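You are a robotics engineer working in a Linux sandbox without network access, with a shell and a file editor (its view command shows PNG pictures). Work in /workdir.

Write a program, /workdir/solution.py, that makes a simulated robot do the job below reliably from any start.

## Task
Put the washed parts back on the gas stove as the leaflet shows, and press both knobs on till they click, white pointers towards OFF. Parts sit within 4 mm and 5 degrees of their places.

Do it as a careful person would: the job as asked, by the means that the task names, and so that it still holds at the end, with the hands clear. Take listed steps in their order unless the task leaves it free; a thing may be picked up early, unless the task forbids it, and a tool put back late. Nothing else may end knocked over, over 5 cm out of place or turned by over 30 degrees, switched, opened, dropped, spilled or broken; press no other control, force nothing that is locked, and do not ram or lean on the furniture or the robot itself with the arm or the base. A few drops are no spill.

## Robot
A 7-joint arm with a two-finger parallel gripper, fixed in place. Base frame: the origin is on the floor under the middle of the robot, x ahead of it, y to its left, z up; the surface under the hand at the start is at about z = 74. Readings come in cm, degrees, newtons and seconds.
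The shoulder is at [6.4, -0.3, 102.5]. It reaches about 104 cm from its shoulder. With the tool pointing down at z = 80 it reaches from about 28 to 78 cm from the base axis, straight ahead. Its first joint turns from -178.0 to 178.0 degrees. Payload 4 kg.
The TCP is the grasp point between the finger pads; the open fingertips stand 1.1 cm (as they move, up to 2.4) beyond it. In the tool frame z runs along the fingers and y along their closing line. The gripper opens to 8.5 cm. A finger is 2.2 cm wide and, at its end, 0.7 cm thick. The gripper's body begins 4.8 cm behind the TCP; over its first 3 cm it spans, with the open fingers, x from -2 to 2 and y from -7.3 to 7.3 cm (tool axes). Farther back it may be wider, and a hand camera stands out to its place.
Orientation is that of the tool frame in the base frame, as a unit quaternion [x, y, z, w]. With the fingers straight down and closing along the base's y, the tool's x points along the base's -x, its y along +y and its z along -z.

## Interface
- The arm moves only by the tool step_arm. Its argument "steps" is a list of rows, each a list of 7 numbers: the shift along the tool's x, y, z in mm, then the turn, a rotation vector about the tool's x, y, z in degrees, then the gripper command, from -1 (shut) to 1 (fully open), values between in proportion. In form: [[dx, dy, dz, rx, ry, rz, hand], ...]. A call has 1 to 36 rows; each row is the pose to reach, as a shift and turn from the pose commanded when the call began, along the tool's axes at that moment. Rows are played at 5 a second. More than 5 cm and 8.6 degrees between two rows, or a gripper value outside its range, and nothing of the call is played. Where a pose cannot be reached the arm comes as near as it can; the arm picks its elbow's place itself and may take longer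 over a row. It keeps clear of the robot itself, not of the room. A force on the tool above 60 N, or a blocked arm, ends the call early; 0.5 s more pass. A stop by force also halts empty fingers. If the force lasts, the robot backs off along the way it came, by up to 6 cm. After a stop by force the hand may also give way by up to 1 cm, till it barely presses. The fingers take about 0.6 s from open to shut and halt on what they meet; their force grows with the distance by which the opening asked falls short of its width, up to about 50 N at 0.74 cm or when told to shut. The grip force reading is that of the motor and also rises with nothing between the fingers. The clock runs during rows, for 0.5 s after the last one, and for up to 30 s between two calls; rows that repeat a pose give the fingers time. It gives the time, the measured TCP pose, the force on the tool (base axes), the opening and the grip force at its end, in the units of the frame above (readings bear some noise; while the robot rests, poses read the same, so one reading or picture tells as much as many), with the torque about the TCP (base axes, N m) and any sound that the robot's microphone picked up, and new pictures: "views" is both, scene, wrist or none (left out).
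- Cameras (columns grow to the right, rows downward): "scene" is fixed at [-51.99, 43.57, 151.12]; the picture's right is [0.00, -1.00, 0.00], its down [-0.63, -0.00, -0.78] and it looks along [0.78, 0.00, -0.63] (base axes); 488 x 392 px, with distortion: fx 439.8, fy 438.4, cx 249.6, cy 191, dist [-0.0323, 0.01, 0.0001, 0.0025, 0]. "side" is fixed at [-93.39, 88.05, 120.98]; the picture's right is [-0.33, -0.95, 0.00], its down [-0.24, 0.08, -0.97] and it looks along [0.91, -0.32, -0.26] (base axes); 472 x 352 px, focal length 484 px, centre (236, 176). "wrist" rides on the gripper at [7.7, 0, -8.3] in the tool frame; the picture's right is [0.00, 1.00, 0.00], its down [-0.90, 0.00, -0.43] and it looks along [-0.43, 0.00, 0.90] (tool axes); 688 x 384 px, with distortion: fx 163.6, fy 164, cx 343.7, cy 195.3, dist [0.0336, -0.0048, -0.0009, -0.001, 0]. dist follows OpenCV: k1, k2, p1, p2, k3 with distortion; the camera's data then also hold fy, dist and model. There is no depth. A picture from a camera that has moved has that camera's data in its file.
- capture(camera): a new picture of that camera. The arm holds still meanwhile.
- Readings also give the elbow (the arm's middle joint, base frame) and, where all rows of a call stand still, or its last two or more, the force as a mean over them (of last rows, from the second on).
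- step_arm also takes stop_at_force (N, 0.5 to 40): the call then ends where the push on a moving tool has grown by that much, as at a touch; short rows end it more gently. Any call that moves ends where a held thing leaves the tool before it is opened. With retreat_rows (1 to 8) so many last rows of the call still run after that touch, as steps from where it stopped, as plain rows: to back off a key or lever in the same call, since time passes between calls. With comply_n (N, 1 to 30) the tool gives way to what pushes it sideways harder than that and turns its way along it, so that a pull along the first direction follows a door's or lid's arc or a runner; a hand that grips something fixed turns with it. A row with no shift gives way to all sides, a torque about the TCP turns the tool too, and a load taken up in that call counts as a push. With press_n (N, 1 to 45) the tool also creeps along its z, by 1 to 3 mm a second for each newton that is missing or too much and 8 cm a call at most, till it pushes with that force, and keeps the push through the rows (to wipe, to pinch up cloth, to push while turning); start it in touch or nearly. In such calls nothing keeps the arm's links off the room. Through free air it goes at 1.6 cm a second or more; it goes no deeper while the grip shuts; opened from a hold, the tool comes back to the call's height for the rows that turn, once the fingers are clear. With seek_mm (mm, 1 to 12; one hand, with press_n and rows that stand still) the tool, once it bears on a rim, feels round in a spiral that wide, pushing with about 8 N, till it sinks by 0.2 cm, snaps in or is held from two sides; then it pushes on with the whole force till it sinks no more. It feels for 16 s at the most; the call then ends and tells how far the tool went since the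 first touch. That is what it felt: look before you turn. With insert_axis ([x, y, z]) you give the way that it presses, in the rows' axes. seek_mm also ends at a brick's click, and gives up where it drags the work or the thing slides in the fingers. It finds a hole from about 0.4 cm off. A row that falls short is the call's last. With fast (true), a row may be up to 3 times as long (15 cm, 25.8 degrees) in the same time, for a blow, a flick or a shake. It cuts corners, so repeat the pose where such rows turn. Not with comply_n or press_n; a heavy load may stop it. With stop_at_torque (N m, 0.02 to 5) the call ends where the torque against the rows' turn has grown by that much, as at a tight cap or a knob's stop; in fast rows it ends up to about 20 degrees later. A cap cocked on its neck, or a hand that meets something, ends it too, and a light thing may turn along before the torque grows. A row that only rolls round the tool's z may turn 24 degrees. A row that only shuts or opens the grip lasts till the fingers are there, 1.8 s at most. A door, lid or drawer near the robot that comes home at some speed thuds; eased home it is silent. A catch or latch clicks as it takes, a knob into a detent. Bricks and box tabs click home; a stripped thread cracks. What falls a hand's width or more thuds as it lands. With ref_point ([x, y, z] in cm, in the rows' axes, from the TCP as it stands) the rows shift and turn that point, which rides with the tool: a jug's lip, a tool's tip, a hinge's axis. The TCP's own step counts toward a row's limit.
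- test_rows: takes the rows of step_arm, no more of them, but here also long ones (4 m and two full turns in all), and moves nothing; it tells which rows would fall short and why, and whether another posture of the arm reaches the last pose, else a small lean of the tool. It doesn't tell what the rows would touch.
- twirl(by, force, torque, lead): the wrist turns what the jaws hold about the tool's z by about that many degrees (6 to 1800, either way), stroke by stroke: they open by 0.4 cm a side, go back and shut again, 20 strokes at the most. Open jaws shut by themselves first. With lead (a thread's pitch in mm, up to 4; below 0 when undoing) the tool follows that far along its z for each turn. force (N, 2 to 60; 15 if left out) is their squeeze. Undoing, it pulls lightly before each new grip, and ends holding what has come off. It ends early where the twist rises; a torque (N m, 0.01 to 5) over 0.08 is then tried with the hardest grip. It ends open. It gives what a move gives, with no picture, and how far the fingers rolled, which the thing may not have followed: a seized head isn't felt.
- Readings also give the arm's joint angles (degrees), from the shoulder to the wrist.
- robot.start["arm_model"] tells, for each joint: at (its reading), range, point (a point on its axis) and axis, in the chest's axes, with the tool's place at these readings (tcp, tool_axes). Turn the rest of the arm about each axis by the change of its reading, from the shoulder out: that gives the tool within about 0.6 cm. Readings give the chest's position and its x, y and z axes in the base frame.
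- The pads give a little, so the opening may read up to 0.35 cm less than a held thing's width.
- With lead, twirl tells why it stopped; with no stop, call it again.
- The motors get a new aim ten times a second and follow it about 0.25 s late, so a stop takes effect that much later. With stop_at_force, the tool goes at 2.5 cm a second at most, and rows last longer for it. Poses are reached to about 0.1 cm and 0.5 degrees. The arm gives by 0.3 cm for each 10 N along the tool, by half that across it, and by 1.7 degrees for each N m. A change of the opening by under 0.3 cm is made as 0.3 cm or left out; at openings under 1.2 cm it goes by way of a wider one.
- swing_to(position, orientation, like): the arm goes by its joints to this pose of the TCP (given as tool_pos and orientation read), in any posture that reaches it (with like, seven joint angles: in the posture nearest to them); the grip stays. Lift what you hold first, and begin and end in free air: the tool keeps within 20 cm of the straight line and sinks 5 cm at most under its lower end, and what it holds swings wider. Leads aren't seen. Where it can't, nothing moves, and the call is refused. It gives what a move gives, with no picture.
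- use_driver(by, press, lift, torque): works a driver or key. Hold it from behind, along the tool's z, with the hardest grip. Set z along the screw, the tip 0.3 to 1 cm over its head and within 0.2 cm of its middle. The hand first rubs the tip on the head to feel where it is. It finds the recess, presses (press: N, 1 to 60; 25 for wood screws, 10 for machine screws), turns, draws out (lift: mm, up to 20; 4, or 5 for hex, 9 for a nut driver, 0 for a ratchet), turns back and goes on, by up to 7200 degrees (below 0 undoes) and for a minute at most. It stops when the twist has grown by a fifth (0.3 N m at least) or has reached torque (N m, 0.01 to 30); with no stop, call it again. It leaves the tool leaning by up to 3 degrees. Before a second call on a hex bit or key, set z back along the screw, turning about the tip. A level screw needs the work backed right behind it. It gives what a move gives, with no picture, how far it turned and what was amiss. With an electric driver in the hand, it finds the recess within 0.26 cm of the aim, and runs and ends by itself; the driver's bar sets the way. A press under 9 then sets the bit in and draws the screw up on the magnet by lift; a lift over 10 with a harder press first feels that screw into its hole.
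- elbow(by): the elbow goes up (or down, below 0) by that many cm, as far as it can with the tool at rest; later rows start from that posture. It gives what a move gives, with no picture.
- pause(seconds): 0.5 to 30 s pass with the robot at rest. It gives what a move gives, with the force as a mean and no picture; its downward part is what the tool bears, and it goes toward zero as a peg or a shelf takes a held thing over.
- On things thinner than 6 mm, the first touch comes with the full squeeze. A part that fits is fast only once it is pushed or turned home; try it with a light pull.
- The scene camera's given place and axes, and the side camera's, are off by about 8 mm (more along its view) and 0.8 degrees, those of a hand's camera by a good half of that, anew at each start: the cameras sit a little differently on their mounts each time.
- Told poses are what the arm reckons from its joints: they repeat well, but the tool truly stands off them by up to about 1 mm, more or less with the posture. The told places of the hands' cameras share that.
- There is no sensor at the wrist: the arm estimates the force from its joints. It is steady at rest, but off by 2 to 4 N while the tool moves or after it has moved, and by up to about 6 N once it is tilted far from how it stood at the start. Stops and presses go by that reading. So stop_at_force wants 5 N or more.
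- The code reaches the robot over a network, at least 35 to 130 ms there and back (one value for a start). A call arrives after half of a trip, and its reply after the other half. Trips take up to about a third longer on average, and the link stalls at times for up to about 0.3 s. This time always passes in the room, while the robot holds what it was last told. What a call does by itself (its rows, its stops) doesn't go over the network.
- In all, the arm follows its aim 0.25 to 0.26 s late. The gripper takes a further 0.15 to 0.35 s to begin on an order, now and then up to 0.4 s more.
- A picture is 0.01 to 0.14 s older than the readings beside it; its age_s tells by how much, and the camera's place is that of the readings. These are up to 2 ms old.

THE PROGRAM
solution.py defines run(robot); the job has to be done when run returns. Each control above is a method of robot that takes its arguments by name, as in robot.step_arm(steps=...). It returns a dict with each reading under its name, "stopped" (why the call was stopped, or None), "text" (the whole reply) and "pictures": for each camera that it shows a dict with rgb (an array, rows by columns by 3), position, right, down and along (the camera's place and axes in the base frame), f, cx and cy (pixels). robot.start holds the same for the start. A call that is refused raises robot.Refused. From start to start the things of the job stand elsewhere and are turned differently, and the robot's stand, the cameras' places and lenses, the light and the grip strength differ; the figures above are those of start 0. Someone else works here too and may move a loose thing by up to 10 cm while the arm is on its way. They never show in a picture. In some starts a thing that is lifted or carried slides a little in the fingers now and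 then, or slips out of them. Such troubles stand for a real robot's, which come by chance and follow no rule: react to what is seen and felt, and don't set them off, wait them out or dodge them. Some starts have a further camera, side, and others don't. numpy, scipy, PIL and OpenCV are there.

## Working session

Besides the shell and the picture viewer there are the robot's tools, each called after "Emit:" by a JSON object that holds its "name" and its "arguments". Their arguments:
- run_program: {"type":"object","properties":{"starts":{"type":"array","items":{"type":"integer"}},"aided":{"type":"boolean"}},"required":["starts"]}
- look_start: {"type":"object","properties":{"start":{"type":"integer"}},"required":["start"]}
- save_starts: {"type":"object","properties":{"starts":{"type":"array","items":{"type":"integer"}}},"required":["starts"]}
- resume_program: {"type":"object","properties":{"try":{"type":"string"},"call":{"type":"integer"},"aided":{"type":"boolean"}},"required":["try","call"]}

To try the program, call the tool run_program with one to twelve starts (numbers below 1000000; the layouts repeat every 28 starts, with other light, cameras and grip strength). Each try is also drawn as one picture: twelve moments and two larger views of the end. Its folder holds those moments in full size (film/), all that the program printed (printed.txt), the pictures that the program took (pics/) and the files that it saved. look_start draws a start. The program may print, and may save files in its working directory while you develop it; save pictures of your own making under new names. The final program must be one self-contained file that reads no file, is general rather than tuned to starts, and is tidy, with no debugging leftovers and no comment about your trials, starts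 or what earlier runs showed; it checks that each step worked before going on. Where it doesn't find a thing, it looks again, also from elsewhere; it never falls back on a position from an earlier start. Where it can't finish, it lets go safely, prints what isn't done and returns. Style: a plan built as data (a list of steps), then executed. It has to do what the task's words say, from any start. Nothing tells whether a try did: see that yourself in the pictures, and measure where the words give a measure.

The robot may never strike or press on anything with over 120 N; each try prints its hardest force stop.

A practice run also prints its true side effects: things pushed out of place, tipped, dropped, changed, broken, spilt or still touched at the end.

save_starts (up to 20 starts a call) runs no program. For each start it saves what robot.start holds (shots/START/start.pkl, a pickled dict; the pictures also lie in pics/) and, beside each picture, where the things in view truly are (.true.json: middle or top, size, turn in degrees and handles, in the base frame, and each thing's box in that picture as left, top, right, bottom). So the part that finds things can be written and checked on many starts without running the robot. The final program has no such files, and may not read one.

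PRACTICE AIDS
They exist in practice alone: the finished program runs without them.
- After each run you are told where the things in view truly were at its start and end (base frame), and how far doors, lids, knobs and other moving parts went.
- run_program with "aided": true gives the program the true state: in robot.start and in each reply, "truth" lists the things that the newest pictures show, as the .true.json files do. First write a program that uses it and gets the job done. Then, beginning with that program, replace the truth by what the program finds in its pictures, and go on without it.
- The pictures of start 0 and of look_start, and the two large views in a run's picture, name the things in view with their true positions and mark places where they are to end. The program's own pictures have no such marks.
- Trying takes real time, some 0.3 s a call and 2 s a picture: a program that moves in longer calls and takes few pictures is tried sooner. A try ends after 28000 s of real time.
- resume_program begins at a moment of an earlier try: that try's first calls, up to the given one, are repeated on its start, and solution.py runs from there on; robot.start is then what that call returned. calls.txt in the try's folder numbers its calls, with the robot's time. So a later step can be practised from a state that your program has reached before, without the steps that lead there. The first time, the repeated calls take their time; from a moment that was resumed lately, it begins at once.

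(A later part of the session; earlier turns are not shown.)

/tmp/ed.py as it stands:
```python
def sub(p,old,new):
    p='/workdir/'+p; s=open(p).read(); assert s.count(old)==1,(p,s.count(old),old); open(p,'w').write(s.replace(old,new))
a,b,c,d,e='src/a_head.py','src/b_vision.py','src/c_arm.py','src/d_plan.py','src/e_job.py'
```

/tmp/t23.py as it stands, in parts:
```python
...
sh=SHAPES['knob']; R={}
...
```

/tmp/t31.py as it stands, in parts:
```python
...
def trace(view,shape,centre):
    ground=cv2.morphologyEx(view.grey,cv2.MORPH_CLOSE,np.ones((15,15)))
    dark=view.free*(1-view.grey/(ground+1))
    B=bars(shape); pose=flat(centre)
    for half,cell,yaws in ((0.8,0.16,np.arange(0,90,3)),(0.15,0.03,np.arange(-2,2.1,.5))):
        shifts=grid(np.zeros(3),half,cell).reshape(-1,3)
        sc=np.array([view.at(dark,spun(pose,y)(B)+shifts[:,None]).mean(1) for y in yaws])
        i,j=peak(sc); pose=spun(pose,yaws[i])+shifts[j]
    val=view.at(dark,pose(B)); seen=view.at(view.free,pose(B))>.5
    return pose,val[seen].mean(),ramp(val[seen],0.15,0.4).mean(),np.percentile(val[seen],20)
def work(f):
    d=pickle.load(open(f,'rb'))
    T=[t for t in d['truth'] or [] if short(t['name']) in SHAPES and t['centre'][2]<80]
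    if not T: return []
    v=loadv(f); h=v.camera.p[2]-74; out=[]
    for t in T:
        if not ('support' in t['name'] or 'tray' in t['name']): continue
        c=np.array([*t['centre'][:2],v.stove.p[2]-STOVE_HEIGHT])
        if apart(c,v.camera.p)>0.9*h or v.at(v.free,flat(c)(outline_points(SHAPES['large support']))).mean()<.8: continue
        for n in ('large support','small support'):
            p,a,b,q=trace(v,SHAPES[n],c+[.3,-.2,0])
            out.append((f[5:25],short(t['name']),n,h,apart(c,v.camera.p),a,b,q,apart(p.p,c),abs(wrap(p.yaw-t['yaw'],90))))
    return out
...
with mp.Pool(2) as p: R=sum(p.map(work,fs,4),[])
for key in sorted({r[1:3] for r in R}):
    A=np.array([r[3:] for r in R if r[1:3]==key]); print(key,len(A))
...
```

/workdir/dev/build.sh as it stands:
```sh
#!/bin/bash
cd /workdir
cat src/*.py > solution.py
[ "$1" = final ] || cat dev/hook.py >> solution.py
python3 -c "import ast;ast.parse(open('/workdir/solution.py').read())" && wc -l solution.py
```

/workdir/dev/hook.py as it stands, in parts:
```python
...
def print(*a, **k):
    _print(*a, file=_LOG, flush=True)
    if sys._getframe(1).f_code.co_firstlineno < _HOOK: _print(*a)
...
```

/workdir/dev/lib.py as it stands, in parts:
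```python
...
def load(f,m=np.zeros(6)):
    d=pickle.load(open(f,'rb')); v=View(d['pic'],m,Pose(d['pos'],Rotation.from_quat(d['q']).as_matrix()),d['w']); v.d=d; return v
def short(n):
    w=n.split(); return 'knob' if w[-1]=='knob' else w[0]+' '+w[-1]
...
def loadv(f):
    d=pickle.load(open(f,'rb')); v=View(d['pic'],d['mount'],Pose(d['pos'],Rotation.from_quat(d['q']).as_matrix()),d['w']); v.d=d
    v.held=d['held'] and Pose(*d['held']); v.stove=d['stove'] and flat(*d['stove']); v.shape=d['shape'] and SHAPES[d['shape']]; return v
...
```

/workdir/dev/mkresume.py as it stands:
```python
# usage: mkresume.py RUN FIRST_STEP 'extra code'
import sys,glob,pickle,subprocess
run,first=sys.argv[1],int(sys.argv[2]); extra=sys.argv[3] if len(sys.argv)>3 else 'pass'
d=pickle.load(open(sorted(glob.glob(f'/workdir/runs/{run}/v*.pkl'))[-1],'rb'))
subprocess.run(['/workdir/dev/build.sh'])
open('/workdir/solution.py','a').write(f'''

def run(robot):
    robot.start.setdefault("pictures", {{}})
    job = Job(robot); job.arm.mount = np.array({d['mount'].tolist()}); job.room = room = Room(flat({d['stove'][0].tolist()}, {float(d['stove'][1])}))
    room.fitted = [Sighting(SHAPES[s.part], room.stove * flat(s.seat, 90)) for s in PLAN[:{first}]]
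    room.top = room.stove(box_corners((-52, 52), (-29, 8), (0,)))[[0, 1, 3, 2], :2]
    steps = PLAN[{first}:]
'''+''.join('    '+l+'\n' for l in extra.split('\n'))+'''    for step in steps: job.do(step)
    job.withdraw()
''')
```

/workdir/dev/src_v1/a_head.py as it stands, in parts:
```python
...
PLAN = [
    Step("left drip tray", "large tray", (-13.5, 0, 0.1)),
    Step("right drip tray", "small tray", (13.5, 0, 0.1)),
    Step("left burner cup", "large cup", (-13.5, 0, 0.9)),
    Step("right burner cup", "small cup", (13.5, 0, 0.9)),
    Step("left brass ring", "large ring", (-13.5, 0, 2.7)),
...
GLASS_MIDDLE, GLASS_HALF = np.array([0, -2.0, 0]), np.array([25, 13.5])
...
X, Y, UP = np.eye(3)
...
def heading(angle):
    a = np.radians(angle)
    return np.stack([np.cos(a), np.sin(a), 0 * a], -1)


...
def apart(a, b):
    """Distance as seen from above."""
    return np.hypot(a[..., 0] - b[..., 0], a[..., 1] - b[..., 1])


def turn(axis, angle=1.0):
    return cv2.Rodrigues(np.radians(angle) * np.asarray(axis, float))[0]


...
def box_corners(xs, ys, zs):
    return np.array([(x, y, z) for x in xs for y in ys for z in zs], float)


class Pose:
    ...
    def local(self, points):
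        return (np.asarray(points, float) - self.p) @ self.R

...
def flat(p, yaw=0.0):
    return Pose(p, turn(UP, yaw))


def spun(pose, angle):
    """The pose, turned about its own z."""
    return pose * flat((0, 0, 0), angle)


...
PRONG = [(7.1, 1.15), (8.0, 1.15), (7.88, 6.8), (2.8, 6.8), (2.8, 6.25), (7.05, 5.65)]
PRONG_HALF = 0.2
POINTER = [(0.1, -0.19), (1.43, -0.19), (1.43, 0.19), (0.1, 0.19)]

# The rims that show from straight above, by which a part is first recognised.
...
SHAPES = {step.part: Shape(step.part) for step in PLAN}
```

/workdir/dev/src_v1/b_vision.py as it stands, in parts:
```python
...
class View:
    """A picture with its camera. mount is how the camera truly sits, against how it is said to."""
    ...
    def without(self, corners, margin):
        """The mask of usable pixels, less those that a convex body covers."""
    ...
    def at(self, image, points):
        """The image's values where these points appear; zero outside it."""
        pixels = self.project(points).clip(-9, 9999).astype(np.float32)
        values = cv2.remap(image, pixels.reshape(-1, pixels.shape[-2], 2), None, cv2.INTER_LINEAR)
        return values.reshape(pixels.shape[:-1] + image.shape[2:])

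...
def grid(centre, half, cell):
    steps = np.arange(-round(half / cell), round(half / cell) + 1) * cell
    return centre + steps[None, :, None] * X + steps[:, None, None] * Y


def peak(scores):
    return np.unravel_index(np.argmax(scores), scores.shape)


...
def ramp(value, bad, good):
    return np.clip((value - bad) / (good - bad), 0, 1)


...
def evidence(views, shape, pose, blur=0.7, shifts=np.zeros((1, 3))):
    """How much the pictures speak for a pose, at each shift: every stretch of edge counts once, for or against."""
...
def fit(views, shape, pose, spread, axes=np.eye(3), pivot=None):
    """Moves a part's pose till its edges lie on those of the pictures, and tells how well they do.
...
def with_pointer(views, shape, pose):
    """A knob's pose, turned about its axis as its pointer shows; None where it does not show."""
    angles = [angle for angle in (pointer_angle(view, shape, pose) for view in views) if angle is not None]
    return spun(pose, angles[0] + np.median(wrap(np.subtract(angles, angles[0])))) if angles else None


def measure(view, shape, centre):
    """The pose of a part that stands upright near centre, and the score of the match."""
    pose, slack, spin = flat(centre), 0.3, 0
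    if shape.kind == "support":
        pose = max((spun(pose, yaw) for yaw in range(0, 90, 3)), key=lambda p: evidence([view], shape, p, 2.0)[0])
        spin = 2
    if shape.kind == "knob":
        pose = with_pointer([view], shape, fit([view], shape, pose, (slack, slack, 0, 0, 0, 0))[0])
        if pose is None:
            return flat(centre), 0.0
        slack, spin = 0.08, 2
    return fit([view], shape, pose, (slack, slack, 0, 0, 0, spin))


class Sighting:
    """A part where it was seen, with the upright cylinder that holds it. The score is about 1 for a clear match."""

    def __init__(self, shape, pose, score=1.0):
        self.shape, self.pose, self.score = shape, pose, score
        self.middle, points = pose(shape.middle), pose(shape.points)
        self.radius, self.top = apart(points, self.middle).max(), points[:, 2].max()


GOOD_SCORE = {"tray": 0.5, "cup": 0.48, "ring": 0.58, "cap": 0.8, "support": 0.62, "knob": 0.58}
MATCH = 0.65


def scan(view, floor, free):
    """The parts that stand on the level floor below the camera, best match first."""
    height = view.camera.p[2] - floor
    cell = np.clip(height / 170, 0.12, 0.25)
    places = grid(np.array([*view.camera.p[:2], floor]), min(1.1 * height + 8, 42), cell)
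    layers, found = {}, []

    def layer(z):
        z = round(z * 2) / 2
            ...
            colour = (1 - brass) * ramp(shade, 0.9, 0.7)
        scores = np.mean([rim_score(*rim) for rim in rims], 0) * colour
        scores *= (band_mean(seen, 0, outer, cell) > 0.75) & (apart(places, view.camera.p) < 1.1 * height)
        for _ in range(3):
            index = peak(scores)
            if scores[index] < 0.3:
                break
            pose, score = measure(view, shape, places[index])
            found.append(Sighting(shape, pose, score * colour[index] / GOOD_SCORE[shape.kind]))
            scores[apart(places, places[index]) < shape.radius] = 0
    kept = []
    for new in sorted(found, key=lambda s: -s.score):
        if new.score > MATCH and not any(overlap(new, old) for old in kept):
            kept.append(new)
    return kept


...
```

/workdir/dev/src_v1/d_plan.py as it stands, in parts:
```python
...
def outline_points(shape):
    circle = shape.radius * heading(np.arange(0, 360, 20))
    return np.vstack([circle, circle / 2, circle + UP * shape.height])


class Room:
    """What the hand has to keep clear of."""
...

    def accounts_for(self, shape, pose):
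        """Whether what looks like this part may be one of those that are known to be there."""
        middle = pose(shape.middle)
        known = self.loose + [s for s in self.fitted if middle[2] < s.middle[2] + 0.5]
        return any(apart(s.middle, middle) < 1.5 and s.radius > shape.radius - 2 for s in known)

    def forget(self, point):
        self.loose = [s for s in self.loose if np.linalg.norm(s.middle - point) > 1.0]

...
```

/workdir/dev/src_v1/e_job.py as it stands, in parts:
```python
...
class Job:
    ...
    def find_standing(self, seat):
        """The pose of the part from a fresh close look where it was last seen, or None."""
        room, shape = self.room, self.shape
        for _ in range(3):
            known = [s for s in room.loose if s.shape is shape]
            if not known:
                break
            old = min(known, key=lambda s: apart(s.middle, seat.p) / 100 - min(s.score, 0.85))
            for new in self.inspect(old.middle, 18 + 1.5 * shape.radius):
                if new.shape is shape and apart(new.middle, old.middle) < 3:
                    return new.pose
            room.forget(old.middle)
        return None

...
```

```bash
cd /workdir; cat > /tmp/e1.py <<'EOF'
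exec(open('/tmp/ed.py').read())
sub(b,'''def measure(view, shape, centre):
    """The pose of a part that stands upright near centre, and the score of the match."""
    pose, slack, spin = flat(centre), 0.3, 0
    if shape.kind == "support":
        pose = max((spun(pose, yaw) for yaw in range(0, 90, 3)), key=lambda p: evidence([view], shape, p, 2.0)[0])
        spin = 2
    if shape.kind == "knob":
        pose = with_pointer([view], shape, fit([view], shape, pose, (slack, slack, 0, 0, 0, 0))[0])
        if pose is None:
            return flat(centre), 0.0
        slack, spin = 0.08, 2
    return fit([view], shape, pose, (slack, slack, 0, 0, 0, spin))
''','''# The edge score of a clear match, and the share of it that still counts as a match.
GOOD_SCORE = {"tray": 0.5, "cup": 0.48, "ring": 0.58, "cap": 0.8, "support": 0.62, "knob": 0.58}
MATCH = 0.65


def trace_bars(view, shape, pose):
    """Matches a pan support as dark lines, since from afar its bars are too thin to show two edges."""
    prong = [(shape.radius - inward, 0, z) for inward, z in PRONG_SPINE]
    bars = np.vstack([(shape.radius - 0.93) * heading(np.arange(0, 360, 5)) + 0.65 * UP]
                     + [prong @ turn(UP, angle) for angle in (0, 90, 180, 270)])
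    ground = cv2.morphologyEx(view.grey, cv2.MORPH_CLOSE, np.ones((15, 15)))
    dark = view.free * (1 - view.grey / (ground + 1))
    for half, yaws in ((0.8, np.arange(0, 90, 3)), (0.15, np.arange(-2, 2.1, 0.5))):
        shifts = grid(np.zeros(3), half, half / 5).reshape(-1, 3)
        i, j = peak(np.array([view.at(dark, spun(pose, yaw)(bars) + shifts[:, None]).mean(1) for yaw in yaws]))
        pose = spun(pose, yaws[i]) + shifts[j]
    shown = view.at(dark, pose(bars))[view.at(view.free, pose(bars)) > 0.99]
    return pose, ramp(np.percentile(shown, 20), 0.1, 0.5) if len(shown) > len(bars) / 2 else 0.0


def measure(view, shape, centre):
    """The pose of a part that stands upright near centre, and a score that is about 1 for a clear match."""
    if shape.kind == "support":
        return trace_bars(view, shape, flat(centre))
    pose, score = fit([view], shape, flat(centre), (0.3, 0.3, 0, 0, 0, 0))
    if shape.kind == "knob":
        pose = with_pointer([view], shape, pose)
        if pose is None:
            return flat(centre), 0.0
        pose, score = fit([view], shape, pose, (0.08, 0.08, 0, 0, 0, 2))
    return pose, score / GOOD_SCORE[shape.kind]
''')
sub(b,'''GOOD_SCORE = {"tray": 0.5, "cup": 0.48, "ring": 0.58, "cap": 0.8, "support": 0.62, "knob": 0.58}
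MATCH = 0.65


def scan(''','''def scan(''')
sub(b,'score * colour[index] / GOOD_SCORE[shape.kind]))','score * colour[index]))')
sub(b,'"""A part where it was seen, with the upright cylinder that holds it. The score is about 1 for a clear match."""','"""A part where it was seen, the score of the match, and the upright cylinder that holds the part."""')
sub(a,'''PRONG_HALF = 0.2
''','''PRONG_HALF = 0.2
PRONG_SPINE = [(0.5, z) for z in (2, 3, 4, 5)] + [(inward, 6.4) for inward in np.linspace(0.3, 4.9, 14)]
''')
sub(d,'''    def accounts_for(self, shape, pose):
        """Whether what looks like this part may be one of those that are known to be there."""
        middle = pose(shape.middle)
        known = self.loose + [s for s in self.fitted if middle[2] < s.middle[2] + 0.5]
''','''    def misnamed(self, sighting):
        """Whether a loose part is one too many of its name, the others being fitted or seen better."""
        others = self.fitted + [s for s in self.loose if s.score > sighting.score]
        return sum(s.shape is sighting.shape for s in others) >= sum(s.part == sighting.shape.name for s in PLAN)

    def accounts_for(self, shape, pose):
        """Whether what looks like this part may be one of those that are known to be there."""
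        middle = pose(shape.middle)
        known = [s for s in self.loose if not self.misnamed(s)]
        known += [s for s in self.fitted if middle[2] < s.middle[2] + 0.5]
''')
sub(e,'''        """The pose of the part from a fresh close look where it was last seen, or None."""
        room, shape = self.room, self.shape
        for _ in range(3):
            known = [s for s in room.loose if s.shape is shape]
            if not known:
''','''        """The pose of the part from a close look where it was last seen, or else at its look-alikes; or None."""
        room, shape = self.room, self.shape
        for _ in range(4):
            known = ([s for s in room.loose if s.shape is shape]
                     or [s for s in room.loose if room.misnamed(s) and abs(s.radius - shape.radius) < 2.1])
            if not known:
''')
sub(e,'''                    return new.pose
            room.forget(old.middle)
''','''                    return new.pose
            room.loose = [s for s in room.loose if s is not old]
''')
EOF
python3 /tmp/e1.py; dev/build.sh; time OMP_NUM_THREADS=1 python3 /tmp/t30.py 2
```

```text
1611 solution.py
126
Counter({('small support', 'small support'): 59, ('large support', 'large support'): 57})
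score [0.85 0.91 1.   1.   1.  ] err [0.08 0.17 0.46] yaw [0.5 0.5 0.5]
real	1m57.681s
user	3m40.396s
sys	0m7.129s
```

```bash
cd /workdir; cat > /tmp/t32.py <<'EOF'
exec(open('/workdir/dev/lib.py').read())
from collections import Counter, defaultdict
import multiprocessing as mp
cv2.setNumThreads(1)
blur,noise=float(sys.argv[1]),float(sys.argv[2])
def work(f):
    d=pickle.load(open(f,'rb'))
    T=[t for t in d['truth'] or [] if short(t['name']) in SHAPES and t['centre'][2]<80]
    if not T: return []
    im=d['pic']['rgb'].astype(np.float32)
    if blur: im=cv2.GaussianBlur(im,(0,0),blur)
    im+=np.random.default_rng(0).normal(size=im.shape)*noise
    d['pic']['rgb']=im.clip(0,255)
    v=View(d['pic'],d['mount'],Pose(d['pos'],Rotation.from_quat(d['q']).as_matrix()),d['w']); room=Room(flat(*d['stove'])); v.stove=room.stove; h=v.camera.p[2]-74
    free=v.without(room.stove(GLASS_MIDDLE + box_corners((-25, 25), (-13.5, 13.5), (0, -7))), 1)
    found=scan(v,room.counter,free); out=[]
    for s in found:
        ts=[t for t in T if short(t['name'])==s.shape.name and apart(s.middle,np.array(t['centre']))<1]
        near=[short(t['name']) for t in T if apart(s.middle,np.array(t['centre']))<2]
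        out.append(('ok' if ts else 'false',f[5:24],s.shape.name,round(float(s.score),2),round(h),near,room.stove.local(s.middle).round()[:2].tolist()))
    for t in T:
        c=np.array(t['centre']); sh=SHAPES[short(t['name'])]
        vis=v.at(free,flat([*c[:2],74])(outline_points(sh))).mean()
        if vis>.9 and apart(c,v.camera.p)<0.35*h and not any(apart(s.middle,c)<1 and s.shape is sh for s in found): out.append(('miss',f[5:24],sh.name,round(h),round(apart(c,v.camera.p))))
    return out
fs=[f for r in sys.argv[3:] for rr in sorted(glob.glob('runs/'+r)) for f in sorted(glob.glob(rr+'/v*inspect*'))[:17]]
with mp.Pool(2) as p: R=sum(p.map(work,fs,2),[])
print(len(fs),Counter(r[0] for r in R))
S=defaultdict(list)
for r in R:
    if r[0]=='ok': S[r[2].split()[-1],r[4]>33].append(r[3])
    else: print(r)
for k in sorted(S): print(k,len(S[k]),np.percentile(S[k],[0,10,50,90]))
EOF
time OMP_NUM_THREADS=1 python3 /tmp/t32.py 0 0 '023*' '021*' '019*' '012_start8' '013_start11' '013_start15' '017*'
```

```text
170 Counter({'ok': 482, 'false': 15, 'miss': 1})
('false', '023_start115/v020_i', 'small cap', 0.69, 37, [], [23.0, 25.0])
('false', '023_start115/v021_i', 'small ring', 0.77, 28, ['large ring'], [17.0, -30.0])
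('false', '021_start26/v021_in', 'small ring', 0.7, 28, ['large ring'], [15.0, -28.0])
('false', '021_start27/v019_in', 'small ring', 0.71, 36, ['large ring'], [14.0, -25.0])
('miss', '021_start27/v019_in', 'knob', 36, 12)
('false', '021_start27/v020_in', 'large ring', 0.72, 36, ['large ring'], [14.0, -24.0])
('false', '021_start27/v120_in', 'knob', 0.67, 29, ['knob'], [31.0, -12.0])
('false', '019_start24/v019_in', 'small tray', 0.66, 36, ['small support'], [42.0, 4.0])
('false', '019_start25/v019_in', 'small ring', 0.66, 35, ['large ring'], [16.0, -26.0])
('false', '012_start8/v018_ins', 'large cup', 0.73, 36, ['small ring'], [-13.0, -27.0])
('false', '012_start8/v021_ins', 'small ring', 0.75, 28, ['large ring'], [15.0, -25.0])
('false', '013_start11/v018_in', 'large cup', 0.77, 36, ['small ring'], [-12.0, -24.0])
('false', '013_start11/v020_in', 'small ring', 0.84, 36, ['large ring'], [14.0, -24.0])
('false', '013_start11/v047_in', 'large cup', 0.83, 36, ['small ring'], [-12.0, -24.0])
('false', '017_start22/v018_in', 'large cup', 0.82, 36, ['small ring'], [-9.0, -28.0])
('false', '017_start22/v061_in', 'large tray', 0.66, 23, ['small support'], [54.0, -5.0])
('cap', False) 65 [0.7  0.9  0.98 1.02]
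('cap', True) 50 [0.77 0.93 0.99 1.01]
('cup', False) 33 [0.67 0.95 1.2  1.25]
('cup', True) 23 [0.78 0.85 0.96 1.05]
('knob', False) 41 [0.73 1.01 1.08 1.14]
('knob', True) 39 [0.73 0.88 1.   1.06]
('ring', False) 71 [0.95 0.98 1.06 1.18]
('ring', True) 38 [0.66 0.78 1.01 1.15]
('support', False) 19 [0.9 1.  1.  1. ]
('support', True) 38 [0.86 0.92 1.   1.  ]
('tray', False) 22 [0.97 1.   1.08 1.13]
('tray', True) 43 [0.74 0.94 1.1  1.24]
real	2m30.353s
user	4m46.547s
sys	0m8.652s
```

```bash
cd /workdir; time OMP_NUM_THREADS=1 python3 /tmp/t32.py 0.6 2.5 '023*' '021*' '019*' '012_start8' '013_start11' '013_start15' '017*'
```

```text
170 Counter({'ok': 479, 'false': 19, 'miss': 3})
('false', '023_start115/v017_i', 'small tray', 0.65, 37, [], [-40.0, 3.0])
('false', '023_start115/v020_i', 'small cap', 0.7, 37, [], [23.0, 25.0])
('false', '023_start115/v021_i', 'small ring', 0.8, 28, ['large ring'], [17.0, -30.0])
('false', '023_start115/v078_i', 'small tray', 0.66, 37, [], [-40.0, 3.0])
('false', '021_start26/v021_in', 'small ring', 0.72, 28, ['large ring'], [14.0, -28.0])
('false', '021_start27/v019_in', 'large ring', 0.74, 36, ['large ring'], [15.0, -25.0])
('miss', '021_start27/v019_in', 'knob', 36, 12)
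('false', '021_start27/v020_in', 'large ring', 0.77, 36, ['large ring'], [14.0, -24.0])
('false', '019_start24/v019_in', 'small tray', 0.68, 36, ['small support'], [42.0, 4.0])
('false', '019_start25/v019_in', 'large ring', 0.7, 35, ['large ring'], [16.0, -26.0])
('false', '012_start8/v018_ins', 'large cup', 0.78, 36, ['small ring'], [-13.0, -27.0])
('false', '012_start8/v021_ins', 'small ring', 0.79, 28, ['large ring'], [15.0, -25.0])
('false', '013_start11/v020_in', 'large ring', 0.86, 36, ['large ring'], [13.0, -25.0])
('false', '013_start11/v020_in', 'large tray', 0.78, 36, ['small support'], [39.0, 3.0])
('miss', '013_start11/v020_in', 'small support', 36, 1)
('false', '013_start11/v047_in', 'large cup', 0.85, 36, ['small ring'], [-12.0, -24.0])
('false', '013_start11/v049_in', 'large tray', 0.79, 36, ['small support'], [39.0, 3.0])
('miss', '013_start11/v049_in', 'small support', 36, 1)
('false', '013_start15/v019_in', 'small cup', 0.7, 36, [], [12.0, -23.0])
('false', '017_start22/v016_in', 'large tray', 0.65, 35, ['small tray'], [-41.0, -16.0])
('false', '017_start22/v018_in', 'large cup', 0.84, 36, ['small ring'], [-9.0, -28.0])
('false', '017_start22/v061_in', 'large tray', 0.72, 23, ['small support'], [54.0, -5.0])
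('cap', False) 65 [0.7  0.9  0.98 1.02]
('cap', True) 50 [0.8  0.94 0.99 1.02]
('cup', False) 33 [0.67 0.93 1.21 1.25]
('cup', True) 23 [0.76 0.84 0.96 1.05]
('knob', False) 39 [0.93 1.01 1.07 1.15]
('knob', True) 39 [0.75 0.82 0.98 1.04]
('ring', False) 71 [0.93 1.   1.07 1.18]
('ring', True) 39 [0.7  0.81 0.99 1.15]
('support', False) 19 [0.94 0.99 1.   1.  ]
('support', True) 36 [0.76 0.82 1.   1.  ]
('tray', False) 22 [0.96 0.97 1.06 1.12]
('tray', True) 43 [0.76 0.91 1.08 1.24]
real	2m43.614s
user	5m11.112s
sys	0m9.219s
```

```bash
cd /workdir; python3 - <<'EOF'
s=open('/tmp/t31.py').read()
s=s.replace("return pose,val[seen].mean(),ramp(val[seen],0.15,0.4).mean(),np.percentile(val[seen],20)","q=np.percentile(val[seen],[20,50,80]); return pose,q[0]/max(q[1],.4),q[0]/max(q[2],.45),q[0]")
s=s.replace("v=loadv(f); h=","v=loadv(f); v.grey=cv2.GaussianBlur(v.grey,(0,0),float(sys.argv[1])); h=")
s=s.replace("'mean'","'20/50'").replace("'ramp'","'20/80'").replace("for key in sorted({r[1:3] for r in R}):","print([r for r in R if r[1]==r[2] and r[8]>.25])\nfor key in sorted({r[1:3] for r in R}):")
open('/tmp/t31b.py','w').write(s)
EOF
OMP_NUM_THREADS=1 python3 /tmp/t31b.py 0.01; OMP_NUM_THREADS=1 python3 /tmp/t31b.py 0.8
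```

```text
[('013_start12/v020_ins', 'small support', 'small support', np.float64(36.585276578024036), np.float64(13.380813738344546), np.float64(0.9571266737790919), np.float64(0.8946991675407718), np.float64(0.6502941370010376), np.float64(0.45694638635183593), np.float64(7.105427357601002e-15)), ('014_start12/v020_ins', 'small support', 'small support', np.float64(36.69350218253349), np.float64(13.354736898242031), np.float64(0.9614415933214862), np.float64(0.9049017374809483), np.float64(0.6521064281463623), np.float64(0.429534631898291), np.float64(7.105427357601002e-15))]
('large support', 'large support') 60
     20/50 [0.84 0.88 0.92 0.95 0.96]
     20/80 [0.77 0.79 0.85 0.89 0.91]
     p20 [0.47 0.49 0.55 0.65 0.67]
     err [0.01 0.01 0.08 0.18 0.24]
     yaw [0.  0.  0.5 0.5 0.5]
('large support', 'small support') 60
     20/50 [0.35 0.43 0.55 0.69 0.74]
     20/80 [0.31 0.35 0.44 0.57 0.62]
     p20 [0.18 0.22 0.28 0.33 0.36]
('large tray', 'large support') 61
     20/50 [0.03 0.05 0.1  0.22 0.23]
     20/80 [0.03 0.04 0.09 0.19 0.21]
     p20 [0.01 0.02 0.04 0.09 0.09]
('large tray', 'small support') 61
     20/50 [0.05 0.08 0.16 0.27 0.32]
     20/80 [0.04 0.07 0.13 0.21 0.25]
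     p20 [0.02 0.03 0.06 0.11 0.13]
('small support', 'large support') 61
     20/50 [0.08 0.09 0.2  0.38 0.43]
     20/80 [0.05 0.06 0.14 0.27 0.31]
     p20 [0.03 0.04 0.09 0.16 0.19]
('small support', 'small support') 61
     20/50 [0.82 0.83 0.91 0.95 0.96]
     20/80 [0.73 0.74 0.85 0.89 0.91]
     p20 [0.44 0.45 0.56 0.64 0.65]
     err [0.01 0.02 0.1  0.19 0.46]
     yaw [0.  0.  0.  0.5 0.5]
('small tray', 'large support') 59
     20/50 [0.02 0.03 0.05 0.11 0.22]
     20/80 [0.02 0.02 0.05 0.1  0.19]
     p20 [0.01 0.01 0.02 0.04 0.09]
('small tray', 'small support') 59
     20/50 [0.05 0.06 0.13 0.22 0.28]
     20/80 [0.03 0.05 0.11 0.2  0.22]
     p20 [0.02 0.02 0.05 0.09 0.11]
[('013_start12/v020_ins', 'small support', 'small support', np.float64(36.585276578024036), np.float64(13.380813738344546), np.float64(0.918414127165186), np.float64(0.8597967840073285), np.float64(0.5701786041259765), np.float64(0.42720018726586934), np.float64(7.105427357601002e-15)), ('014_start12/v020_ins', 'small support', 'small support', np.float64(36.69350218253349), np.float64(13.354736898242031), np.float64(0.9254270950274369), np.float64(0.8696554581522158), np.float64(0.577130651473999), np.float64(0.3794733192202053), np.float64(7.105427357601002e-15))]
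('large support', 'large support') 60
     20/50 [0.8  0.81 0.9  0.94 0.95]
     20/80 [0.68 0.72 0.82 0.88 0.88]
     p20 [0.37 0.42 0.49 0.59 0.62]
     err [0.01 0.02 0.08 0.18 0.23]
     yaw [0.  0.  0.5 0.5 0.5]
('large support', 'small support') 60
     20/50 [0.46 0.48 0.62 0.78 0.82]
     20/80 [0.37 0.39 0.52 0.65 0.68]
     p20 [0.2  0.22 0.29 0.33 0.35]
('large tray', 'large support') 61
     20/50 [0.02 0.03 0.05 0.17 0.21]
     20/80 [0.02 0.02 0.05 0.15 0.19]
     p20 [0.01 0.01 0.02 0.07 0.09]
('large tray', 'small support') 61
     20/50 [0.02 0.06 0.11 0.25 0.27]
     20/80 [0.02 0.05 0.09 0.21 0.24]
     p20 [0.01 0.02 0.04 0.1  0.11]
('small support', 'large support') 61
     20/50 [0.12 0.14 0.27 0.42 0.46]
     20/80 [0.09 0.09 0.22 0.34 0.37]
     p20 [0.05 0.05 0.11 0.17 0.19]
('small support', 'small support') 61
     20/50 [0.72 0.73 0.9  0.93 0.95]
     20/80 [0.64 0.67 0.82 0.88 0.89]
     p20 [0.36 0.38 0.51 0.57 0.59]
     err [0.01 0.04 0.1  0.19 0.43]
     yaw [0.  0.  0.  0.5 0.5]
('small tray', 'large support') 59
     20/50 [0.02 0.02 0.03 0.07 0.08]
     20/80 [0.01 0.02 0.03 0.06 0.07]
     p20 [0.01 0.01 0.01 0.03 0.03]
('small tray', 'small support') 59
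     20/50 [0.03 0.05 0.1  0.18 0.24]
     20/80 [0.03 0.04 0.09 0.16 0.22]
     p20 [0.01 0.02 0.04 0.07 0.1 ]
```

```bash
cd /workdir; cat > /tmp/e2.py <<'EOF'
exec(open('/tmp/ed.py').read())
sub(b,'''    return pose, ramp(np.percentile(shown, 20), 0.1, 0.5) if len(shown) > len(bars) / 2 else 0.0
''','''    if len(shown) < len(bars) / 2:
        return pose, 0.0
    faint, strong = np.percentile(shown, (20, 80))
    return pose, 1.25 * faint / max(strong, 0.45)
''')
sub(b,'''    """Matches a pan support as dark lines, since from afar its bars are too thin to show two edges."""
''','''    """Matches a pan support as dark lines, since from afar its bars are too thin to show two edges.

    The score tells how evenly dark they are along their whole length."""
''')
sub(a,'''PRONG_SPINE = [(0.5, z) for z in (2, 3, 4, 5)] + [(inward, 6.4) for inward in np.linspace(0.3, 4.9, 14)]
''','''# Points along the middle of a prong, as (way in from its outer edge, height).
PRONG_SPINE = [(0.5, z) for z in (2, 3, 4, 5)] + [(inward, 6.4) for inward in np.linspace(0.3, 4.9, 14)]
''')
EOF
python3 /tmp/e2.py; dev/build.sh; time OMP_NUM_THREADS=1 python3 /tmp/t32.py 0.6 2.5 '023*' '013_start11' '012_start8' '019_start24' | grep -v ring; awk 'length>120' src/*.py
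```

```text
1617 solution.py
68 Counter({'ok': 204, 'false': 9})
('false', '023_start115/v017_i', 'small tray', 0.65, 37, [], [-40.0, 3.0])
('false', '023_start115/v020_i', 'small cap', 0.7, 37, [], [23.0, 25.0])
('false', '023_start115/v078_i', 'small tray', 0.66, 37, [], [-40.0, 3.0])
('false', '019_start24/v019_in', 'small tray', 0.68, 36, ['small support'], [42.0, 4.0])
('cap', False) 23 [0.82 0.91 0.98 1.01]
('cap', True) 20 [0.8  0.91 0.98 1.  ]
('cup', False) 14 [0.67 0.91 1.21 1.26]
('cup', True) 11 [0.76 0.79 0.93 1.07]
('knob', False) 14 [0.93 1.01 1.08 1.16]
('knob', True) 18 [0.89 0.91 0.98 1.01]
('support', False) 7 [0.95 1.   1.07 1.09]
('support', True) 20 [0.86 0.89 1.03 1.1 ]
('tray', False) 10 [0.96 0.97 1.06 1.12]
('tray', True) 19 [0.85 0.94 1.08 1.24]
real	1m1.588s
user	1m57.755s
sys	0m3.872s
```

```bash
cd /workdir; sed -n 258,265p runs/023_start115/calls.txt; python3 dev/mkresume.py 023_start115 8 'job.survey()
for s in room.loose:
    if s.shape.name == "large support": s.shape, s.score = SHAPES["small support"], 0.7
steps = steps[:2]'; tail -14 solution.py
```

```text
258 393.8 s capture
259 395.6 s step_arm
260 395.6 s capture
261 397.4 s step_arm
262 397.4 s capture
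263 402.3 s step_arm
264 402.3 s capture
265 406.4 s step_arm
1617 solution.py


def run(robot):
    robot.start.setdefault("pictures", {})
    job = Job(robot); job.arm.mount = np.array([-0.24098445918740494, 0.20176159949567427, -0.7614844239044958, -0.2898062862125804, 0.21959892518906868, 0.09201091372936783]); job.room = room = Room(flat([54.70074482106412, 45.08496856172892, 81.72716404331443], -42.815178972786214))
    room.fitted = [Sighting(SHAPES[s.part], room.stove * flat(s.seat, 90)) for s in PLAN[:8]]
    room.top = room.stove(box_corners((-52, 52), (-29, 8), (0,)))[[0, 1, 3, 2], :2]
    steps = PLAN[8:]
    job.survey()
    for s in room.loose:
        if s.shape.name == "large support": s.shape, s.score = SHAPES["small support"], 0.7
    steps = steps[:2]
    for step in steps: job.do(step)
    job.withdraw()
```

Emit:
{"name": "resume_program", "arguments": {"try": "023_start115", "call": 262, "aided": true}}

```text
start 115: the program ran to its end; ended at 510 s after 67 calls; force stops 0; side effects: none; picture: runs/024_start115/film.png
truly, at the start (base frame, cm): gas stove middle [54.1, 44.4, 78.8], turned -43.0 degrees; large drip tray middle [68.9, 2.9, 74.8], turned 94.0 degrees; large burner cup middle [37.5, 28.7, 75.2], turned -126.0 degrees; large brass burner ring middle [46.7, 12.0, 74.9], turned -135.0 degrees; large burner cap middle [19.4, 44.0, 74.8], turned -57.0 degrees; large pan support middle [27.0, 76.8, 77.4], turned -94.0 degrees; small drip tray middle [14.4, 55.0, 74.8], turned 43.0 degrees; small burner cup middle [42.5, 18.7, 75.2], turned 38.0 degrees; small brass burner ring middle [30.8, 36.3, 74.9], turned 132.0 degrees; small burner cap middle [51.7, 4.9, 74.8], turned -56.0 degrees; small pan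 support middle [86.8, 21.0, 77.4], turned -25.0 degrees; stove knob middle [8.7, 64.7, 75.1], turned -103.0 degrees; stove knob middle [78.0, -10.8, 75.1], turned 0.0 degrees
truly, at the end (base frame, cm): gas stove middle [54.1, 44.4, 78.8], turned -43.0 degrees; large drip tray middle [44.7, 54.2, 82.6], turned 159.0 degrees; large burner cup middle [44.9, 54.3, 83.8], turned -107.0 degrees; large brass burner ring middle [44.8, 54.3, 85.3], turned -103.0 degrees; large burner cap middle [44.7, 54.3, 86.3], turned -69.0 degrees; large pan support middle [44.8, 54.3, 85.2], turned -133.0 degrees; small drip tray middle [64.4, 35.9, 82.6], turned 14.0 degrees; small burner cup middle [64.6, 36.0, 83.8], turned 85.0 degrees; small brass burner ring middle [64.7, 36.0, 85.3], turned 104.0 degrees; small burner cap middle [64.7, 36.0, 86.3], turned -39.0 degrees; small pan support middle [64.6, 35.9, 85.2], turned 47.0 degrees; stove knob middle [8.7, 64.7, 75.1], turned -103.0 degrees; stove knob middle [78.0, -10.8, 75.1], turned 0.0 degrees
```

```bash
cd /workdir; cut -c1-260 runs/024_start115/log.txt; dev/build.sh final; cp solution.py dev/final_v2.py; python3 -m pyflakes solution.py 2>/dev/null; grep -n -i -E "start [0-9]|trial|debug|todo|truth" solution.py
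```

```text
  v1 scan [('large support', 0.98)]
  v2 scan [('knob', 1.01)]
  v3 scan []
  v4 scan [('small support', 1.1), ('knob', 1.01)]
  v5 scan [('small support', 0.97), ('small cap', 0.67)]
survey 5 [('large support', 0.98), ('knob', 1.01), ('knob', 1.01), ('small support', 0.97), ('small cap', 0.67)]
== left pan support t=419.0 joints [17.1, 53.5, 12.1, 37.3, -11.8, 65.1, 4.3]
  v6 scan [('large support', 1.1)]
  v7 take large support score 0.68 moved [ 0.01 -0.01  0.  ] [ 0.01 -0.   -0.07] | before err [ 0.   -0.02 -0.02] tilt 0.0/0 yaw -0.5 | after err [-0.01 -0.02 -0.02] tilt 0.0/0 yaw -0.4
  grip w 0.41 f 40.7 tilt 170
  v8 measure_held large support score 0.76 moved [-0.03  0.03 -0.02] [-0.11  0.17  0.12] | before err [-0.01 -0.01 -0.07] tilt 0.5/0 yaw -0.5 | after err [ 0.01 -0.05 -0.06] tilt 0.3/0 yaw -0.6
  v9 measure_held large support score 0.39 moved [-0.42  0.03  0.32] [ 0.03 -2.96  0.17] | before err [0.07 0.14 0.18] tilt 0.3/2 yaw 0.4 | after err [-0.03 -0.02 -0.22] tilt 2.6/2 yaw 0.3
  follow feel {'stop_at_force': 7} stopped=stopped in row 18: the force on the tool changed by as much as was ask short [-0.04 -0.08  0.56] F [-0.4, 2.0, -1.2] w 0.41 t 454.6 {}
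  v12 check large support score 0.35 moved [ 0.02 -0.02 -0.07] [-0.08  0.19 -0.26] | before err [-0.   -0.04 -0.07] tilt 0.0/0 yaw 0.2 | after err [-0.02 -0.02 -0.  ] tilt 0.2/0 yaw 0.4
== right pan support t=464.0 joints [51.7, 43.5, 7.6, 62.6, -5.5, 74.2, 3.5]
  v13 scan [('small support', 1.08)]
  v14 take small support score 0.58 moved [0.   0.02 0.  ] [ 0.06 -0.   -0.16] | before err [-0.    0.04 -0.02] tilt 0.0/0 yaw 0.0 | after err [-0.01  0.01 -0.02] tilt 0.0/0 yaw 0.2
  grip w 0.41 f 41.0 tilt 160
  v15 measure_held small support score 0.72 moved [ 0.   -0.03  0.03] [ 0.13  0.22 -0.2 ] | before err [ 0.01 -0.08 -0.06] tilt 0.5/0 yaw 0.2 | after err [ 0.02 -0.06 -0.08] tilt 0.2/0 yaw 0.4
  v16 measure_held small support score 0.33 moved [-0.07 -0.05  0.34] [ 0.17  0.03 -0.25] | before err [ 0.07 -0.08 -0.  ] tilt 0.1/0 yaw -0.3 | after err [ 0.06 -0.02 -0.34] tilt 0.1/0 yaw 0.0
  v19 check small support score 0.37 moved [-0.08  0.05 -0.09] [-0.23 -0.05  0.02] | before err [ 0.    0.01 -0.07] tilt 0.0/0 yaw 0.2 | after err [-0.04 -0.07  0.02] tilt 0.2/0 yaw 0.2
1517 solution.py
```

```bash
cd /workdir; python3 - <<'EOF'
import glob,re,collections,numpy as np
S=collections.defaultdict(list)
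for f in sorted(glob.glob('runs/0[12]*/log.txt')):
    if f[5:8]<'012': continue
    for l in open(f):
        m=re.match(r'\s+v\d+ (check|take) (.*?) score ([\d.]+)',l)
        if m: S[m[1],m[2].split()[-1]].append((float(m[3]),f[5:17]))
for k in sorted(S): 
    a=sorted(S[k]); print(k,len(a),a[:4],np.median([x for x,_ in a]))
EOF
cmp solution.py dev/final_v2.py && echo final
```

```text
('check', 'cap') 48 [(0.48, '012_start1/l'), (0.49, '013_start14/'), (0.49, '014_start17/'), (0.49, '014_start21/')] 0.52
('check', 'cup') 50 [(0.45, '013_start14/'), (0.45, '014_start21/'), (0.45, '023_start115'), (0.46, '012_start6/l')] 0.5
('check', 'knob') 52 [(0.53, '013_start9/l'), (0.54, '012_start6/l'), (0.54, '013_start15/'), (0.55, '012_start6/l')] 0.58
('check', 'ring') 48 [(0.54, '014_start17/'), (0.55, '012_start7/l'), (0.55, '012_start8/l'), (0.55, '014_start12/')] 0.57
('check', 'support') 50 [(0.34, '013_start11/'), (0.34, '014_start17/'), (0.34, '014_start21/'), (0.34, '023_start115')] 0.365
('check', 'tray') 50 [(0.5, '014_start19/'), (0.5, '017_start22/'), (0.51, '012_start1/l'), (0.51, '014_start17/')] 0.53
('take', 'cap') 52 [(0.41, '019_start24/'), (0.45, '019_start24/'), (0.52, '013_start14/'), (0.58, '013_start10/')] 0.715
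('take', 'cup') 56 [(0.07, '013_start11/'), (0.3, '013_start10/'), (0.41, '012_start8/l'), (0.42, '013_start11/')] 0.5
('take', 'knob') 80 [(0.1, '013_start13/'), (0.32, '016_start18/'), (0.32, '018_start18/'), (0.34, '015_start18/')] 0.63
('take', 'ring') 61 [(0.1, '013_start12/'), (0.11, '012_start1/l'), (0.33, '013_start12/'), (0.34, '013_start12/')] 0.6
('take', 'support') 56 [(0.04, '014_start20/'), (0.1, '012_start8/l'), (0.58, '024_start115'), (0.59, '013_start14/')] 0.64
('take', 'tray') 53 [(0.04, '019_start24/'), (0.05, '014_start12/'), (0.06, '013_start14/'), (0.43, '017_start22/')] 0.56
final
```

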